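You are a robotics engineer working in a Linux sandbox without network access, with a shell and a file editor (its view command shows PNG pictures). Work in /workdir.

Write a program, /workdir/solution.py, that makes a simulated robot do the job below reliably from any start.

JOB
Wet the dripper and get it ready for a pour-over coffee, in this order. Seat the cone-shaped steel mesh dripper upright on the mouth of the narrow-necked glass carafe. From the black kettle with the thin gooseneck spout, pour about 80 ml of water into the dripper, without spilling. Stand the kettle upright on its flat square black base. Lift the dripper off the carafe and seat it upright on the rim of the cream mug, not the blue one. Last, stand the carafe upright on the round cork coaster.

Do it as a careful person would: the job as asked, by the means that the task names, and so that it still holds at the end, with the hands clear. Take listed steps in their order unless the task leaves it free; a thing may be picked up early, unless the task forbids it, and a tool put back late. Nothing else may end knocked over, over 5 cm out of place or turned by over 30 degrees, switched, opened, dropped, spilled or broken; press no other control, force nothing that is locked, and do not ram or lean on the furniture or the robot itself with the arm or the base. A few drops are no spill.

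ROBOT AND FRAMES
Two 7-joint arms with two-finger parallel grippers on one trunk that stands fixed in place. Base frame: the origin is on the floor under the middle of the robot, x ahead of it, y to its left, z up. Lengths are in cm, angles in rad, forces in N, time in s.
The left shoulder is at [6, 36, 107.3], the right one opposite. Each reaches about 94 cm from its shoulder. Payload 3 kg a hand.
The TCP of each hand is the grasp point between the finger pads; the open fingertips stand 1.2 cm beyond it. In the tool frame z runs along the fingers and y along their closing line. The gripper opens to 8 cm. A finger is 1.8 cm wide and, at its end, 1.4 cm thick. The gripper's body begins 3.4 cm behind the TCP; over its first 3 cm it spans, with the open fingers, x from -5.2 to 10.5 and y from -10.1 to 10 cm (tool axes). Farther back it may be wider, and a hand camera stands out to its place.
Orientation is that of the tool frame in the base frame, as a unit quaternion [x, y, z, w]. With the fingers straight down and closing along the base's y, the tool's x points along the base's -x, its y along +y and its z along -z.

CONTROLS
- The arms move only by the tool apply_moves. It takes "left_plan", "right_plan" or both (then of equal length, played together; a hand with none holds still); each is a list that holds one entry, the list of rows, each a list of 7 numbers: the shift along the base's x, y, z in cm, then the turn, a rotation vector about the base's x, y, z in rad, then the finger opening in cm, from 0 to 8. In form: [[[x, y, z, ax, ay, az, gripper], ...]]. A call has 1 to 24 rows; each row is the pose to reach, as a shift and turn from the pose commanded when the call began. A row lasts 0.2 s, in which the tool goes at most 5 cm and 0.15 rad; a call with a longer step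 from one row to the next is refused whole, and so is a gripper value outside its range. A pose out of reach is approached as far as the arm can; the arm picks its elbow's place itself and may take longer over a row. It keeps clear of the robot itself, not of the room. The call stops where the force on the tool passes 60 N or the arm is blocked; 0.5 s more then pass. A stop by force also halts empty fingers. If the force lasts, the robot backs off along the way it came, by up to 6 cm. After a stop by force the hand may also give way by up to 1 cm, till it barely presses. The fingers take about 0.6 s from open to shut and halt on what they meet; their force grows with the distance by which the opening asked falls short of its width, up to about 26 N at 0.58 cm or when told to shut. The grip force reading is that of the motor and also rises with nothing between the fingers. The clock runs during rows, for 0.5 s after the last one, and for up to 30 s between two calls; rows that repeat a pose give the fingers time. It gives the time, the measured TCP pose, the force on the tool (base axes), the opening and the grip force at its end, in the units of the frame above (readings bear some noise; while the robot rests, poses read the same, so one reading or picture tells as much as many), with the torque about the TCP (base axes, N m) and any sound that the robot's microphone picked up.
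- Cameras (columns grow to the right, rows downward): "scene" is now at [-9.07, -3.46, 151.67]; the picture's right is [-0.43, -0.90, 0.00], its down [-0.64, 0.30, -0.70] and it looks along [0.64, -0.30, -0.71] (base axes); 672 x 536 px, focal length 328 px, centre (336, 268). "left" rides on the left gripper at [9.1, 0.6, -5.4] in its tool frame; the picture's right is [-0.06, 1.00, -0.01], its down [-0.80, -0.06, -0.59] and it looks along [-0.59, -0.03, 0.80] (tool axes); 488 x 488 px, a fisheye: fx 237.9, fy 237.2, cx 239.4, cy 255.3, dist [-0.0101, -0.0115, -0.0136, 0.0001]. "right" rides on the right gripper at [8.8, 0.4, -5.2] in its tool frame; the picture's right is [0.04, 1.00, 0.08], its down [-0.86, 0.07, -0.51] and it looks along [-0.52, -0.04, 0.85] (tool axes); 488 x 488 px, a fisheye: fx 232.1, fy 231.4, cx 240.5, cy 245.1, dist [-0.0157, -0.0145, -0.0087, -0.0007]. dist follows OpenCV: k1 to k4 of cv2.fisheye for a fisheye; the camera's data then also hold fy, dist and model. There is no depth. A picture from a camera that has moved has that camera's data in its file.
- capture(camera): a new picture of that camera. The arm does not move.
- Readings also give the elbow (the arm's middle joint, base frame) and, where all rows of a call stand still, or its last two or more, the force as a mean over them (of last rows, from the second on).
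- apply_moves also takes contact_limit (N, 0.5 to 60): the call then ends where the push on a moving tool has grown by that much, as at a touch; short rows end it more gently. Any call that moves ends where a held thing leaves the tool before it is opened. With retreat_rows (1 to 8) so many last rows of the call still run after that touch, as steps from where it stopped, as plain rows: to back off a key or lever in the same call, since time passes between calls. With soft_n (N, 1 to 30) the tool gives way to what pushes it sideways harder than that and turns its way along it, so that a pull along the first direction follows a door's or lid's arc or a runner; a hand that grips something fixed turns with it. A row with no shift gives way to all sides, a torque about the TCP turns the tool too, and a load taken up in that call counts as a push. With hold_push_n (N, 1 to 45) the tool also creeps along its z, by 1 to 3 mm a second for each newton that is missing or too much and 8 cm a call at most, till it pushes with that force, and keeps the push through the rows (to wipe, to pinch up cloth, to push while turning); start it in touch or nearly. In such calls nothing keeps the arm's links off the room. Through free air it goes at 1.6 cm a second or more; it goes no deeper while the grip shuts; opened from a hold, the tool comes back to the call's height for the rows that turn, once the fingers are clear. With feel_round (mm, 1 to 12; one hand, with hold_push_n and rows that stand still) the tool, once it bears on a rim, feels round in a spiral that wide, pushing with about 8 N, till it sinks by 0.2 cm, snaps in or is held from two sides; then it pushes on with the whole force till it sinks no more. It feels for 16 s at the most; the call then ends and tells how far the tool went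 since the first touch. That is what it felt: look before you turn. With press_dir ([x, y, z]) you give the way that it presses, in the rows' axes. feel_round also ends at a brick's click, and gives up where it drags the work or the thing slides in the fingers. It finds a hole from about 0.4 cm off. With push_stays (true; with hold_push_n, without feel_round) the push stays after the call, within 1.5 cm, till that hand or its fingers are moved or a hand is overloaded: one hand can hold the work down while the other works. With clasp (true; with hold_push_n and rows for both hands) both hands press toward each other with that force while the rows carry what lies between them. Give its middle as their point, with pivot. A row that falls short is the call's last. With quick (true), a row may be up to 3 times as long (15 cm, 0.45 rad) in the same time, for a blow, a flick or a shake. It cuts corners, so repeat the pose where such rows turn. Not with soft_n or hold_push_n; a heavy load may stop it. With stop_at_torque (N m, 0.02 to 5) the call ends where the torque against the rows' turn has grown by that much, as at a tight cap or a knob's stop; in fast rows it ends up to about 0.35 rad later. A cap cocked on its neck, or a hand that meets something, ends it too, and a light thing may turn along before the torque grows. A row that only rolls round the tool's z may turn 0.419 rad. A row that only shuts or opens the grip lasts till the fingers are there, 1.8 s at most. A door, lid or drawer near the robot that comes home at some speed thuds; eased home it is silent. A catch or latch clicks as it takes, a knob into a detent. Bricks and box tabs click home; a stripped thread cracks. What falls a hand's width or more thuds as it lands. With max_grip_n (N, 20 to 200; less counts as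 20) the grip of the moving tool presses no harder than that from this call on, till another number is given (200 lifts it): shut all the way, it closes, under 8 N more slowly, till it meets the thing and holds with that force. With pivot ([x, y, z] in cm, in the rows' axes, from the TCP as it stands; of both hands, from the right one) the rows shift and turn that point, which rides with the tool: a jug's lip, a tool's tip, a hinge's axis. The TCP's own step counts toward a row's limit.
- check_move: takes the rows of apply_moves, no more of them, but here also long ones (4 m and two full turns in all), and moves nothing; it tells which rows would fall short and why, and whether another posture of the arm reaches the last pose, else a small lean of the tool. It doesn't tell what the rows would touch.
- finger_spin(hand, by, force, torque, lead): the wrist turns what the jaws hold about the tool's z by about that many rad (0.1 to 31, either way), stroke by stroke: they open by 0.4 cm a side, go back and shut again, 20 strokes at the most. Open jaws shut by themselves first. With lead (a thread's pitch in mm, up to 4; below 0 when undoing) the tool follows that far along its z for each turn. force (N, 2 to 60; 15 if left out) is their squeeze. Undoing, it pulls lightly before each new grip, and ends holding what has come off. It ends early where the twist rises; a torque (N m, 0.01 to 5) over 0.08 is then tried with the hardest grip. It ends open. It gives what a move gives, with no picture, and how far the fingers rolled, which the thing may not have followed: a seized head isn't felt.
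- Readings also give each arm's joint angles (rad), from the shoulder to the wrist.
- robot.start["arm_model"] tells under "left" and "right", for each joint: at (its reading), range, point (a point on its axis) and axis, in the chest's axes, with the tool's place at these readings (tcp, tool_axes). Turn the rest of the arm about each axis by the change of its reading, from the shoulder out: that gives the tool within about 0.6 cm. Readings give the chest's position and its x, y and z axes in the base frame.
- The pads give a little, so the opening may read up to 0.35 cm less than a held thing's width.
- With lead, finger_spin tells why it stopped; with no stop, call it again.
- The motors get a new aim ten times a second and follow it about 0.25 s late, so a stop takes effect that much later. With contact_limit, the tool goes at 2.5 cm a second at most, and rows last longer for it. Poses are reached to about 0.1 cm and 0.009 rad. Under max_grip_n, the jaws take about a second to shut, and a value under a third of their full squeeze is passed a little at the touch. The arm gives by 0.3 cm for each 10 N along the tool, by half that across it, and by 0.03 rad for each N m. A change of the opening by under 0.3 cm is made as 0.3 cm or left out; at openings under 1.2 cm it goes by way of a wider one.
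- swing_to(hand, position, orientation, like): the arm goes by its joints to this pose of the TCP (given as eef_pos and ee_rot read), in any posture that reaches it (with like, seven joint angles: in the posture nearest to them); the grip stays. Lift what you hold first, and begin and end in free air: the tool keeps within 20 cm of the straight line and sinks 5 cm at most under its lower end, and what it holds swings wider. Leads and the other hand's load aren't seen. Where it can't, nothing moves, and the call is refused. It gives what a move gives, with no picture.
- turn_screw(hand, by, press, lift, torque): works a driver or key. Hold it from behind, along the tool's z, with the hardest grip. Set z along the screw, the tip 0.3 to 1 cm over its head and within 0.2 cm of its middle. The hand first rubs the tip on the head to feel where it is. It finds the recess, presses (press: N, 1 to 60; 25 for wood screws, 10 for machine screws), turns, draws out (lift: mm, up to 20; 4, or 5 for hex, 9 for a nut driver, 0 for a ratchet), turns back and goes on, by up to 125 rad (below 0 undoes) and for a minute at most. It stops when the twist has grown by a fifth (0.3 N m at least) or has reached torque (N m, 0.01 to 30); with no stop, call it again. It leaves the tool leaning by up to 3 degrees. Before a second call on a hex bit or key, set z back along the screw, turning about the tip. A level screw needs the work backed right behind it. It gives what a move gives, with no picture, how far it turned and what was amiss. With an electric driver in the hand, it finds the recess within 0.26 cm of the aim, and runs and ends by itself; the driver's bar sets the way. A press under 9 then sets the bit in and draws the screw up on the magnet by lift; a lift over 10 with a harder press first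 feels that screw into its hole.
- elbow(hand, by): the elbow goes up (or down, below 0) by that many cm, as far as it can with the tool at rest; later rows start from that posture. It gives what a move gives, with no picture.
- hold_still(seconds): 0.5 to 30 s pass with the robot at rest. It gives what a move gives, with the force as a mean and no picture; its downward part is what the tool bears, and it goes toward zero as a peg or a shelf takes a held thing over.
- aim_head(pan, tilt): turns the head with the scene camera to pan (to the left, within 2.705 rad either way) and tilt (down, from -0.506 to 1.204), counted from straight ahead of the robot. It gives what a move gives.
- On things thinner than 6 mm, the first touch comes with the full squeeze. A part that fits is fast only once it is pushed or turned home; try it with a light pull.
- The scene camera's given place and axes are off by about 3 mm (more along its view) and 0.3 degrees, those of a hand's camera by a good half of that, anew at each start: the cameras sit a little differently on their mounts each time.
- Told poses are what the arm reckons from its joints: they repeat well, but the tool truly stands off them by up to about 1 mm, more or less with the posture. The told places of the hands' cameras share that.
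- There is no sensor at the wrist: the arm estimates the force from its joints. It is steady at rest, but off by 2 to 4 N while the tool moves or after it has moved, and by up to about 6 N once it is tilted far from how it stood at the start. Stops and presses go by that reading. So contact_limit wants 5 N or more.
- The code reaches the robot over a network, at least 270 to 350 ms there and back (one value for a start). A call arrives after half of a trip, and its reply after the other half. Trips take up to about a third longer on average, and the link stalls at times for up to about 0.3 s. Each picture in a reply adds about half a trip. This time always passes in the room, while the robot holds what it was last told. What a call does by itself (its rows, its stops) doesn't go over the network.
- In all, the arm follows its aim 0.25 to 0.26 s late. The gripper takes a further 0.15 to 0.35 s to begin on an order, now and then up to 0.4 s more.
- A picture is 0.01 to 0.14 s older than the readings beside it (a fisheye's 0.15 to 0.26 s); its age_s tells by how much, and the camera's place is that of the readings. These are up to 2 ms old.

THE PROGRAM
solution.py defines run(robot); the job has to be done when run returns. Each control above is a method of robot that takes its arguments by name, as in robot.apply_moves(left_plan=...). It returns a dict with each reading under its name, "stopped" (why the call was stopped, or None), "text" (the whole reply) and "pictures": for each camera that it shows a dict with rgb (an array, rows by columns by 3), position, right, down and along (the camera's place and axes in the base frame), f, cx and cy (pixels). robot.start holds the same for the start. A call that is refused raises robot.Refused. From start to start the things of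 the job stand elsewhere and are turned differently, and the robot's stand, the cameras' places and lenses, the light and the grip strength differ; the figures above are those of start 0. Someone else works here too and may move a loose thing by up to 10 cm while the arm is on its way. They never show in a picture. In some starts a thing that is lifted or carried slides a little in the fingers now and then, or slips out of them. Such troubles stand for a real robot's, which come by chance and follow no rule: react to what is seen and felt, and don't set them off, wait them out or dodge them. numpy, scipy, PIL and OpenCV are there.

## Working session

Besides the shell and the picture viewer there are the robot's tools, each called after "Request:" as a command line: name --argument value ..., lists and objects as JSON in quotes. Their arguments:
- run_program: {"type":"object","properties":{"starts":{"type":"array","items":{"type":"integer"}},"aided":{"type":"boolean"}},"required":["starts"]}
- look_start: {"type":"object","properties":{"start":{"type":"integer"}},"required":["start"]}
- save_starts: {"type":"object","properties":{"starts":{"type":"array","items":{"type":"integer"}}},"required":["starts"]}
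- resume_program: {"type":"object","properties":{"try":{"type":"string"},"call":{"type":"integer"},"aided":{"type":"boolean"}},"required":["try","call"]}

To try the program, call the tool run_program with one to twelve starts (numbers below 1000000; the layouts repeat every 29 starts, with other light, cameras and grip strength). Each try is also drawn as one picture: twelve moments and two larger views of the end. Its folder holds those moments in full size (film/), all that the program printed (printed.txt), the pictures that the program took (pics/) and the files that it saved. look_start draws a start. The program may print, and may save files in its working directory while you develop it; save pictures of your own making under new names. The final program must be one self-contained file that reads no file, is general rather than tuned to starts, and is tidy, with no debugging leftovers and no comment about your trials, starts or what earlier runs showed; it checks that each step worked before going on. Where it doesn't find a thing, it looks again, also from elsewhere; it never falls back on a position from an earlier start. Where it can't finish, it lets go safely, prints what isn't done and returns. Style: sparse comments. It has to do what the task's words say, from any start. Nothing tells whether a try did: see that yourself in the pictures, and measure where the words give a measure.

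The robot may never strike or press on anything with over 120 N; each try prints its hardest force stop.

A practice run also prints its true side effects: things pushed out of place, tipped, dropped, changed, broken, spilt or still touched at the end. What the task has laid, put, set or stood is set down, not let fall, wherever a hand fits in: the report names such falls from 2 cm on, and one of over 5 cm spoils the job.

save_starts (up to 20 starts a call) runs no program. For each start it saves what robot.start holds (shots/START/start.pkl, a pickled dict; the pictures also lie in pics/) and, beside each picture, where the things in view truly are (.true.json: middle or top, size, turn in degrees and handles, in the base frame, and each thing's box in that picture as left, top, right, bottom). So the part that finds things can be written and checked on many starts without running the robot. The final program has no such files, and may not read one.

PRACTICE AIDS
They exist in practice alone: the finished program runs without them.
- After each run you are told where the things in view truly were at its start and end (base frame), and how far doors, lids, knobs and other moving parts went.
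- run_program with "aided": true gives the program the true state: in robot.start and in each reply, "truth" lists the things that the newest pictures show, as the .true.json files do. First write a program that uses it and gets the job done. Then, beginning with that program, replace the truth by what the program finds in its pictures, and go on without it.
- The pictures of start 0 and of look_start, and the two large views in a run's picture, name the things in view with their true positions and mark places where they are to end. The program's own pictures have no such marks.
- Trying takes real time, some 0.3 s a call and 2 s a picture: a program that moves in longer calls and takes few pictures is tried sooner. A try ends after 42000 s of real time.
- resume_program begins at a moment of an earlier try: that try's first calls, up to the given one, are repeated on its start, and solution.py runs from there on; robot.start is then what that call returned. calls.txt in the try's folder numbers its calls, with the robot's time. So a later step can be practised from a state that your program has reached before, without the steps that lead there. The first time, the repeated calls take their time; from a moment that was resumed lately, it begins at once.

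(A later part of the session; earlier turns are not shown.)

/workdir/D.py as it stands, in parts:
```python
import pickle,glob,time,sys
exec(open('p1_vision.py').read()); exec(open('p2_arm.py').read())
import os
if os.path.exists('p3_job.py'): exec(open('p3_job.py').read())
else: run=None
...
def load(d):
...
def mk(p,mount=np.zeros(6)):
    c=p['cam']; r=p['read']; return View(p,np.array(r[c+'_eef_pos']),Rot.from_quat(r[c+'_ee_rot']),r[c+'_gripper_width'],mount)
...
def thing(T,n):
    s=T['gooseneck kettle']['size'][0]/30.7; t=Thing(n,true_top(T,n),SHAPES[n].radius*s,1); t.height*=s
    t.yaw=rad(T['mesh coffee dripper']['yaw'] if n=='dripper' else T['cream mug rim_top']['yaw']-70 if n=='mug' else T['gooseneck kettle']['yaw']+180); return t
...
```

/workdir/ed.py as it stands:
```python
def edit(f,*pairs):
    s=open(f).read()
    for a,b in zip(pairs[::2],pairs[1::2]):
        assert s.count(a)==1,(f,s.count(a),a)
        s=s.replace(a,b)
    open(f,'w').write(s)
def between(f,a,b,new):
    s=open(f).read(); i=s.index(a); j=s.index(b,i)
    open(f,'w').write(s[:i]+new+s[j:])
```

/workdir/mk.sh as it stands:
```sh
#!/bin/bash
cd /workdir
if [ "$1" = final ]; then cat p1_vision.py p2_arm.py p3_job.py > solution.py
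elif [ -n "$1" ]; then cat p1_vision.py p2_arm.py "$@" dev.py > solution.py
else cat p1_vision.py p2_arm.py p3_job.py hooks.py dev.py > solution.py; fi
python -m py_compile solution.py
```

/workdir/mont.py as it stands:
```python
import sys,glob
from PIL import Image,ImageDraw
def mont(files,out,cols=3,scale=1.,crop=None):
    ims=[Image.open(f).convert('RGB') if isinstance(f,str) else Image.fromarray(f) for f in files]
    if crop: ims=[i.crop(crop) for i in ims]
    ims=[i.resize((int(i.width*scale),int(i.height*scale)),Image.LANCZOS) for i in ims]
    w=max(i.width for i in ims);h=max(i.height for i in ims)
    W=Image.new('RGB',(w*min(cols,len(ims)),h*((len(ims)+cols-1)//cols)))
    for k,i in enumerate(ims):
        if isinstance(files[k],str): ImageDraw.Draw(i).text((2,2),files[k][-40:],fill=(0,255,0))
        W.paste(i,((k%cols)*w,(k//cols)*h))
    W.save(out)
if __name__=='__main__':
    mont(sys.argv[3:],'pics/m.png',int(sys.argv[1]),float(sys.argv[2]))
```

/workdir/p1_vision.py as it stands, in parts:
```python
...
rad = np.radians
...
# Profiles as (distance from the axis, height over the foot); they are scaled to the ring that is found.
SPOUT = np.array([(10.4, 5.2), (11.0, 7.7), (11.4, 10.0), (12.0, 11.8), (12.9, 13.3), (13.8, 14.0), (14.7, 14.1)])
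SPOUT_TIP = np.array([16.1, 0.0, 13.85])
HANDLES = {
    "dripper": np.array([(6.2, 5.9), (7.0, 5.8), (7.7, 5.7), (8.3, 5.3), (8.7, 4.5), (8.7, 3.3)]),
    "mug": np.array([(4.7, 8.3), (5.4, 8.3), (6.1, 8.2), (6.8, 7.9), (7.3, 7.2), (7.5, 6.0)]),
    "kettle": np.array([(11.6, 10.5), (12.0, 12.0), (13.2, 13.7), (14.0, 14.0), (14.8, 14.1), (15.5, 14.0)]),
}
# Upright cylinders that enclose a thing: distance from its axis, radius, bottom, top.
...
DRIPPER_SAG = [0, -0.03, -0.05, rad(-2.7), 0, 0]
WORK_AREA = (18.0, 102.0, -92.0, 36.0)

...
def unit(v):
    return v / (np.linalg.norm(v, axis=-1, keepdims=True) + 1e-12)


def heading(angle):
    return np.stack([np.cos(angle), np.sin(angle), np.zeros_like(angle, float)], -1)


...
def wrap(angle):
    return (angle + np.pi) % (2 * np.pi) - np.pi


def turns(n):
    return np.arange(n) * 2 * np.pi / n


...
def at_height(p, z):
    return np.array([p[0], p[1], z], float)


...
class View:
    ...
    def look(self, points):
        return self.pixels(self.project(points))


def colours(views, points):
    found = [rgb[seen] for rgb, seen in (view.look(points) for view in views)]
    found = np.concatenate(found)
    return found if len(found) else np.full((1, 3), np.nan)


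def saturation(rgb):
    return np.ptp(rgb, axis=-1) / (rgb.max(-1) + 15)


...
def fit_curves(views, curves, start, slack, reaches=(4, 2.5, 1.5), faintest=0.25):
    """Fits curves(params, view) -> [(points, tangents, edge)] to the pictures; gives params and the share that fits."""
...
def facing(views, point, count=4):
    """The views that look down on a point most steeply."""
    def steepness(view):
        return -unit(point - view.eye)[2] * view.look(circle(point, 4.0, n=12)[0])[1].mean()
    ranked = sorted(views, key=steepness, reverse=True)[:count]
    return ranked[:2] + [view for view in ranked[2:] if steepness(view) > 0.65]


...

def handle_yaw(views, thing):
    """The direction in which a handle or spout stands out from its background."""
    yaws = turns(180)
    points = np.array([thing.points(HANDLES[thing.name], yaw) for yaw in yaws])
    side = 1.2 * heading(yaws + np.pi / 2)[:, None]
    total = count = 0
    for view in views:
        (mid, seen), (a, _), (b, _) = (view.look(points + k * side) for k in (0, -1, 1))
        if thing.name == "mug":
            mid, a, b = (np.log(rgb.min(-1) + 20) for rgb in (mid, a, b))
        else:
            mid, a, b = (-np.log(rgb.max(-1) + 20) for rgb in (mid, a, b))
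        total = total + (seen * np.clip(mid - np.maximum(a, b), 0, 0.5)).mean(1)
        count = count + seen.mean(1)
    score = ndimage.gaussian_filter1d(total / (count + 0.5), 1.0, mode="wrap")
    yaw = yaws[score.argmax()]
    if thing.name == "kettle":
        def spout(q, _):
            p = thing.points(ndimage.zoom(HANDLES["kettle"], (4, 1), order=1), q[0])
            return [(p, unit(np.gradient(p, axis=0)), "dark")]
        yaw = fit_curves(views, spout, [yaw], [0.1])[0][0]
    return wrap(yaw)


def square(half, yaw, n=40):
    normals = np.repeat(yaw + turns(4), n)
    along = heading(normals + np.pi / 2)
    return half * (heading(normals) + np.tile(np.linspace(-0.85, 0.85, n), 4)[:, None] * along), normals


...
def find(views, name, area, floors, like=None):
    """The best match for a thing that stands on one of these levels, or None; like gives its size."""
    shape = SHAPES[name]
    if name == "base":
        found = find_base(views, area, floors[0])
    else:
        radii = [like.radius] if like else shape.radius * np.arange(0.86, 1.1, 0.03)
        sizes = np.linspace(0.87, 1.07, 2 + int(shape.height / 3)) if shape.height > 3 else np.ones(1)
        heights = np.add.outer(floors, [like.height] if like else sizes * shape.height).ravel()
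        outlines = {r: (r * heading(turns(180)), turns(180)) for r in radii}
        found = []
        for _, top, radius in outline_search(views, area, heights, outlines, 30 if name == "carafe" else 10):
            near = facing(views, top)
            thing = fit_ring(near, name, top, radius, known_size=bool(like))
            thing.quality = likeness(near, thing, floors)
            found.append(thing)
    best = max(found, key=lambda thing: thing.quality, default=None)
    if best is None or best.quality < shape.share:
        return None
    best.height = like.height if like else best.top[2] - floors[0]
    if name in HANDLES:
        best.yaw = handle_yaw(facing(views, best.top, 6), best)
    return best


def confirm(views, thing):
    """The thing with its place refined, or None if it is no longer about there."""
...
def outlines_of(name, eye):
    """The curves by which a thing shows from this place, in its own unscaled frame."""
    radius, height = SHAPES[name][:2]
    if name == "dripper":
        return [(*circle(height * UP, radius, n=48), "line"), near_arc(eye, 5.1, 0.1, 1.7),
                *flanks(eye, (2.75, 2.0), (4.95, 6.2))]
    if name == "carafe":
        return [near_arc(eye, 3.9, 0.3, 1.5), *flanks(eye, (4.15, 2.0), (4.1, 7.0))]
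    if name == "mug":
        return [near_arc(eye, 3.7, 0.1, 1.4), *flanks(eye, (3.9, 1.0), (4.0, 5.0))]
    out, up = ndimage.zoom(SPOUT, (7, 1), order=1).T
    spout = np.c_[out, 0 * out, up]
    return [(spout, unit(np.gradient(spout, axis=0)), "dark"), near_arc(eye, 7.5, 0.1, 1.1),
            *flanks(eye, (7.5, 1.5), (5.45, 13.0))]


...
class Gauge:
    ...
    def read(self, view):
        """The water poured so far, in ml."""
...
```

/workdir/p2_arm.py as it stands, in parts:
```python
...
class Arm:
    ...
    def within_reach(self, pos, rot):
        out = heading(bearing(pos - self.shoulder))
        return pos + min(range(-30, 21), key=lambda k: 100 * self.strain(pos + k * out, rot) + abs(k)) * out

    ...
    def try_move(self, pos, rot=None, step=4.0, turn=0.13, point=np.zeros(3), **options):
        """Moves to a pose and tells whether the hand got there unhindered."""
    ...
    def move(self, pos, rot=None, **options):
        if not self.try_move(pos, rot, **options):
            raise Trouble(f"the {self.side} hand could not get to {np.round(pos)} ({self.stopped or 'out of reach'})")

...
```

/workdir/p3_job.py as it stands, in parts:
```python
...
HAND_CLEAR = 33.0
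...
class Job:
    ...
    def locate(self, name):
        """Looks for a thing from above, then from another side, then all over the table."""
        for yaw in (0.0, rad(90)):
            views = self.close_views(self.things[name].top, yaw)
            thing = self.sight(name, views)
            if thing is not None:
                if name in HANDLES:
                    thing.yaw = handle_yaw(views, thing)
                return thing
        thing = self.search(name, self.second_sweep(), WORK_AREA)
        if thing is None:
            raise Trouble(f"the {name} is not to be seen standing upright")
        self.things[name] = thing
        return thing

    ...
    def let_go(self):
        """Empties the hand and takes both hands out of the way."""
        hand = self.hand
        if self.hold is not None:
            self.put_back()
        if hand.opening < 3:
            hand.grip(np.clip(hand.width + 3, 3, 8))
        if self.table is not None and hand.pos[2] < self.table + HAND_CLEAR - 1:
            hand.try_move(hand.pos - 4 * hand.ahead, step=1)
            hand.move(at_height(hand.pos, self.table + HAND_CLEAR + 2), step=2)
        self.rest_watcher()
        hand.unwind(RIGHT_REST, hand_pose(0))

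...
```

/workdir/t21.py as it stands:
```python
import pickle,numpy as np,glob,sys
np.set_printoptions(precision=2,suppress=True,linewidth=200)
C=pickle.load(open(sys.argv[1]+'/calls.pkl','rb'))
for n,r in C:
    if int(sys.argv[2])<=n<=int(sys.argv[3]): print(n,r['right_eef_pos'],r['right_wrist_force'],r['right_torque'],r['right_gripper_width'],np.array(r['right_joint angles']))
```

View /workdir/pics/v.png

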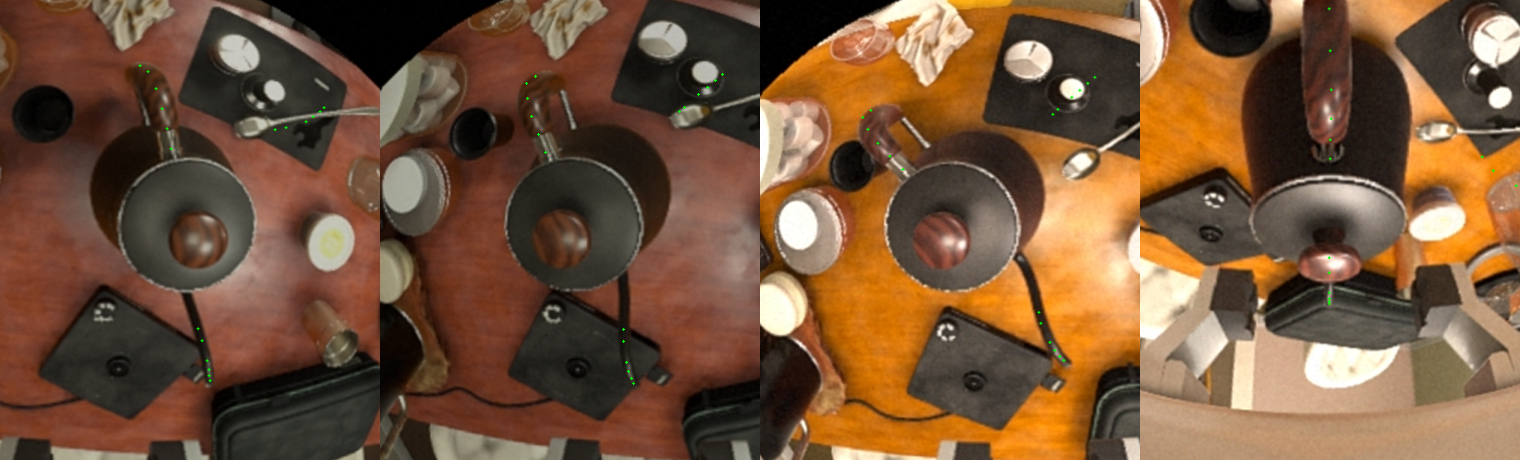

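```bash
cd /workdir && python - <<'EOF'
from ed import *
between('p1_vision.py','def handle_yaw(','def square(','''def spout_yaw(views, kettle):
    """The direction in which both the spout and the sides of the handle behind it show."""
    def curves(q, _):
        spout, bar = (kettle.points(profile, q[0]) for profile in (SPOUT[10:], KETTLE_BAR))
        side, along = 1.08 * heading(q[0] + np.pi / 2), unit(np.gradient(bar, axis=0))
        return [(spout, unit(np.gradient(spout, axis=0)), "dark"), (bar - side, along, "step"), (bar + side, along, "step")]

    fits = [fit_curves(views, curves, [yaw], [0.1], (7, 3, 2), faintest=0.5) for yaw in turns(60)]
    return wrap(max(fits, key=lambda fit: fit[1])[0][0])


def handle_yaw(views, thing):
    """The direction in which a handle (the kettle's spout) stands out from its background."""
    if thing.name == "kettle":
        return spout_yaw(views[:3], thing)
    if thing.name not in HANDLES:
        return thing.yaw
    yaws = turns(180)
    points = np.array([thing.points(HANDLES[thing.name], yaw) for yaw in yaws])
    side = 1.2 * heading(yaws + np.pi / 2)[:, None]
    total = count = 0
    for view in views:
        (mid, seen), (a, _), (b, _) = (view.look(points + k * side) for k in (0, -1, 1))
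        if thing.name == "mug":
            mid, a, b = (np.log(rgb.min(-1) + 20) for rgb in (mid, a, b))
        else:
            mid, a, b = (-np.log(rgb.max(-1) + 20) for rgb in (mid, a, b))
        total = total + (seen * np.clip(mid - np.maximum(a, b), 0, 0.5)).mean(1)
        count = count + seen.mean(1)
    score = ndimage.gaussian_filter1d(total / (count + 0.5), 1.0, mode="wrap")
    return wrap(yaws[score.argmax()])


''')
edit('p1_vision.py',
'''SPOUT = np.array([(10.4, 5.2), (11.0, 7.7), (11.4, 10.0), (12.0, 11.8), (12.9, 13.3), (13.8, 14.0), (14.7, 14.1)])
''','''SPOUT = ndimage.zoom([(10.4, 5.2), (11.0, 7.7), (11.4, 10.0), (12.0, 11.8), (12.9, 13.3), (13.8, 14.0), (14.7, 14.1)],
                     (7, 1), order=1)
KETTLE_BAR = np.linspace((-7.8, 13.45), (-11.4, 13.3), 14)
''',
'''    "kettle": np.array([(11.6, 10.5), (12.0, 12.0), (13.2, 13.7), (14.0, 14.0), (14.8, 14.1), (15.5, 14.0)]),
''','',
'''    out, up = ndimage.zoom(SPOUT, (7, 1), order=1).T
    spout = np.c_[out, 0 * out, up]
''','''    spout = np.insert(SPOUT, 1, 0, axis=1)
''',
'''    if name in HANDLES:
        best.yaw = handle_yaw(facing(views, best.top, 6), best)
''','''    best.yaw = handle_yaw(facing(views, best.top, 6), best)
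''')
edit('p3_job.py','''                if name in HANDLES:
                    thing.yaw = handle_yaw(views, thing)
''','''                thing.yaw = handle_yaw(views, thing)
''')
EOF
cat > t23.py <<'EOF'
exec(open('D.py').read())
from multiprocessing import Pool
s=open('p1_vision.py').read(); s=s[s.index('def spout_yaw'):s.index('def square')]
exec(s.replace('return wrap(max(fits, key=lambda fit: fit[1])[0][0])','return np.array([f[0][0] for f in fits]),np.array([f[1] for f in fits])').replace('return wrap(yaws[score.argmax()])','return yaws,score'))
def one(d):
    L=load(d); out=[]; seen=set(); jobs=[]
    for p,q in zip(L,L[1:]):
        if p['tag']==q['tag'] and p['tag'].startswith('locate') and q['n']==p['n']+2: jobs.append(('loc',p['tag'].split()[1],q,[p,q]))
    R=[p for p in L if p['cam']=='right'][:8]
    jobs+=[('sur',n,R[-1],R) for n in('kettle','dripper','mug')]
    for kind,n,q,P in jobs:
        if n not in('kettle','dripper','mug'): continue
        t=thing(q['T'],n); key=(kind,n,*np.round(t.top/3))
        if key in seen: continue
        seen.add(key); v=facing([mk(x,x.get('mount',np.zeros(6))) for x in P],t.top,6); t0=time.time()
        y,s=handle_yaw(v,confirm(v[:3],t) or t); e=np.degrees(wrap(y-t.yaw)); ok=abs(e)<15
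        out.append((kind+n+('_base' if n=='kettle' and t.top[0]>69 else ''),abs(e[s.argmax()]),s[ok].max(),s[~ok].max(),time.time()-t0))
        if out[-1][3]>.8*out[-1][2]: print(d[-12:],q['n'],out[-1][0],np.array(out[-1][1:]))
    return out
R=sum(Pool().map(one,sum((glob.glob(a) for a in sys.argv[1:]),[])),[])
for k in sorted({r[0] for r in R}):
    a=np.array([r[1:] for r in R if r[0]==k]); print(k,len(a),'err',np.percentile(a[:,0],[50,100]),'true',np.percentile(a[:,1],[0,50]),'false',np.percentile(a[:,2],[50,100]),'t %.1f'%a[:,3].mean())
EOF
OMP_NUM_THREADS=1 python t23.py 'runs/01[0245]_*' 2>&1 | tail -22
```

```text
s/012_start4 19 surkettle [0.72 0.54 0.45 2.23]
locdripper 61 err [0. 3.] true [0.13 0.27] false [0.06 0.14] t 0.0
lockettle 17 err [0.28 1.  ] true [0.62 0.74] false [0.49 0.58] t 2.2
lockettle_base 16 err [0.36 0.83] true [0.8  0.86] false [0.37 0.45] t 2.1
surdripper 28 err [0. 1.] true [0.13 0.23] false [0.03 0.08] t 0.0
surkettle 28 err [0.4  1.81] true [0.52 0.63] false [0.39 0.51] t 2.8
surmug 28 err [1. 2.] true [0.27 0.33] false [0.05 0.09] t 0.0
```

```bash
cd /workdir && python - <<'EOF'
from ed import *
edit('p1_vision.py','''    fits = [fit_curves(views, curves, [yaw], [0.1], (7, 3, 2), faintest=0.5) for yaw in turns(60)]
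    return wrap(max(fits, key=lambda fit: fit[1])[0][0])
''','''    def fit(yaw):
        (yaw,), share = fit_curves(views, curves, [yaw], [0.1], (7, 3, 2), faintest=0.5)
        spout, bar = (colours(views, kettle.points(profile, yaw)) for profile in (SPOUT[10:], KETTLE_BAR))
        return share * np.mean(spout.max(-1) < 90) * np.mean(bar[:, 0] > 1.15 * bar[:, 2]), wrap(yaw)

    return max(map(fit, turns(60)))[1]
''','both the spout and the sides of the handle behind it show','both the black spout and the wooden handle behind it show')
edit('t23.py',"'return wrap(max(fits, key=lambda fit: fit[1])[0][0])','return np.array([f[0][0] for f in fits]),np.array([f[1] for f in fits])'","'return max(map(fit, turns(60)))[1]','return np.array(list(map(fit,turns(60)))).T[::-1]'")
EOF
OMP_NUM_THREADS=1 python t23.py 'runs/01[0245]_*' 2>&1 | tail -12
```

```text
014_start100 74 lockettle [0.81 0.54 0.44 2.5 ]
locdripper 61 err [0. 3.] true [0.13 0.27] false [0.06 0.14] t 0.0
lockettle 17 err [0.27 1.  ] true [0.49 0.58] false [0.37 0.44] t 2.3
lockettle_base 16 err [0.36 0.83] true [0.62 0.77] false [0.14 0.32] t 2.3
surdripper 28 err [0. 1.] true [0.13 0.23] false [0.03 0.08] t 0.0
surkettle 28 err [0.43 1.81] true [0.41 0.56] false [0.25 0.4 ] t 2.9
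surmug 28 err [1. 2.] true [0.27 0.33] false [0.05 0.09] t 0.0
```

```bash
cd /workdir && cat > t24.py <<'EOF'
exec(open('t23.py').read().split('def one')[0])
for d in('014_start100','015_start107','015_start109','014_start110'):
    P=[p for p in load('runs/'+d) if p['tag']=='locate kettle'][:2]; v=[mk(p,p['mount']) for p in P]; t=confirm(v,thing(P[1]['T'],'kettle'))
    y,s=handle_yaw(v,t); e=np.degrees(wrap(y-t.yaw))
    for ok in (abs(e)<15,abs(e)>15):
        k=np.argmax(s*ok); sp,bar=(colours(v,t.points(pr,y[k])) for pr in(SPOUT[10:],KETTLE_BAR))
        print(d,'%.0f %.2f'%(e[k],s[k]),np.median(sp,0).round(),np.median(bar,0).round(),np.percentile(saturation(sp),[25,50,75]))
EOF
python t24.py
```

```text
014_start100 -1 0.54 [46. 39. 34.] [120.  77.  64.] [0.14 0.21 0.28]
014_start100 102 0.44 [47. 44. 39.] [160.  75.   6.] [0.1  0.12 0.15]
015_start107 -1 0.66 [33. 30. 22.] [117.  89.  68.] [0.17 0.2  0.27]
015_start107 113 0.37 [61. 58. 47.] [151.  75.  46.] [0.14 0.19 0.32]
015_start109 0 0.57 [50. 39. 29.] [98. 57. 45.] [0.2  0.31 0.39]
015_start109 97 0.43 [50. 44. 39.] [203. 115.  17.] [0.17 0.18 0.22]
014_start110 -1 0.63 [40. 28. 22.] [73. 45. 29.] [0.24 0.29 0.42]
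014_start110 132 0.43 [35. 30. 25.] [73. 48. 33.] [0.18 0.2  0.22]
```

```bash
cd /workdir && python - <<'EOF'
from ed import *
between('p1_vision.py','def spout_yaw(','def square(','''def standing_out(views, thing, profile, aside, contrast):
    """For each of the YAWS, how a handle turned that way would stand out from what lies to both sides of it."""
    points = np.array([thing.points(profile, yaw) for yaw in YAWS])
    side = aside * heading(YAWS + np.pi / 2)[:, None]
    total = count = 0
    for view in views:
        (mid, seen), (a, _), (b, _) = (view.look(points + k * side) for k in (0, -1, 1))
        mid, a, b = (np.log(rgb + 20) for rgb in (mid, a, b))
        total = total + (seen * np.clip(np.minimum(contrast(mid, a), contrast(mid, b)) - 0.05, 0, 0.3)).mean(1)
        count = count + seen.mean(1)
    return ndimage.gaussian_filter1d(total / (count + 0.5), 1.0, mode="wrap")


def handle_yaw(views, thing):
    """The direction of a thing's handle; for the kettle, that of the spout opposite."""
    def darker(mid, beside):
        return beside.max(-1) - mid.max(-1)

    def spout(q, _):
        points = thing.points(SPOUT[14:], q[0])
        return [(points, unit(np.gradient(points, axis=0)), "dark")]

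    if thing.name == "dripper":
        score = standing_out(views, thing, HANDLES["dripper"], 1.2, darker)
    elif thing.name == "mug":
        score = standing_out(views, thing, HANDLES["mug"], 1.2, lambda mid, beside: mid.min(-1) - beside.min(-1))
    else:
        score = standing_out(views, thing, HANDLES["kettle"], 1.7, lambda mid, beside: np.abs(mid - beside).max(-1))
        score *= standing_out(views, thing, SPOUT[5:], 1.2, darker)
    yaw = YAWS[score.argmax()]
    return wrap(fit_curves(views, spout, [yaw], [0.1])[0][0] if thing.name == "kettle" else yaw)


''')
edit('p1_vision.py','KETTLE_BAR = np.linspace((-7.8, 13.45), (-11.4, 13.3), 14)\n','',
'''(7.3, 7.2), (7.5, 6.0)]),
''','''(7.3, 7.2), (7.5, 6.0)]),
    "kettle": np.linspace((-6.0, 13.45), (-11.8, 13.3), 12),
''',
'WORK_AREA =','YAWS = rad(np.arange(0, 360, 2))\nWORK_AREA =',
'''    best.yaw = handle_yaw(facing(views, best.top, 6), best)
''','''    if name in HANDLES:
        best.yaw = handle_yaw(facing(views, best.top, 6), best)
''')
edit('p3_job.py','''                thing.yaw = handle_yaw(views, thing)
''','''                if name in HANDLES:
                    thing.yaw = handle_yaw(views, thing)
''')
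between('t23.py',"s=open('p1","def one","""s=open('p1_vision.py').read(); s=s[s.index('def handle_yaw'):s.index('def square')]
exec(s.replace('return wrap(fit_c','return YAWS,score,wrap(fit_c'))
""")
edit('t23.py','y,s=handle_yaw','y,s,b=handle_yaw','abs(e[s.argmax()]),s[ok].max(),s[~ok].max()','abs(np.degrees(wrap(b-t.yaw))),s[ok].max()*10,s[~ok].max()*10','>.8*out','>.5*out')
EOF
OMP_NUM_THREADS=1 python t23.py 'runs/01[0245]_*' 2>&1 | tail -12
```

```text
014_start106 222 locdripper [0.   1.42 0.72 0.05]
/012_start23 54 locdripper [1.   0.8  0.67 0.02]
015_start101 56 locdripper [0.   1.82 0.93 0.02]
014_start111 53 locdripper [1.   1.47 0.83 0.02]
locdripper 61 err [0. 3.] true [0.8  1.71] false [0.4  0.93] t 0.0
lockettle 17 err [0.31 1.7 ] true [0.18 0.31] false [0.07 0.1 ] t 0.0
lockettle_base 16 err [0.37 0.87] true [0.27 0.33] false [0.06 0.07] t 0.0
surdripper 28 err [0. 1.] true [0.86 1.51] false [0.14 0.55] t 0.0
surkettle 28 err [0.41 1.86] true [0.11 0.22] false [0.04 0.07] t 0.1
surmug 28 err [1. 2.] true [1.74 2.07] false [0.32 0.59] t 0.0
```

```bash
cd /workdir && python - <<'EOF'
from ed import *
edit('p1_vision.py','def handle_yaw(views, thing):','def handle_yaw(views, thing, before=None):',
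'''    yaw = YAWS[score.argmax()]
''','''    if before is not None:
        score[np.abs(wrap(YAWS - before.yaw)) < rad(25)] *= 2
    yaw = YAWS[score.argmax()]
''','handle_yaw(facing(views, best.top, 6), best)','handle_yaw(facing(views, best.top, 6), best, like)')
edit('p3_job.py','thing.yaw = handle_yaw(views, thing)','thing.yaw = handle_yaw(views, thing, before=thing)',
'''            hand.move(at_height(hand.pos, self.table + HAND_CLEAR + 2), step=2)
''','''            above = at_height(hand.pos, self.table + HAND_CLEAR + 2)
            if not hand.try_move(above, step=2):
                hand.move(hand.within_reach(above, hand.rot), step=2)
''')
EOF
./mk.sh
```

```text
(no output)
```

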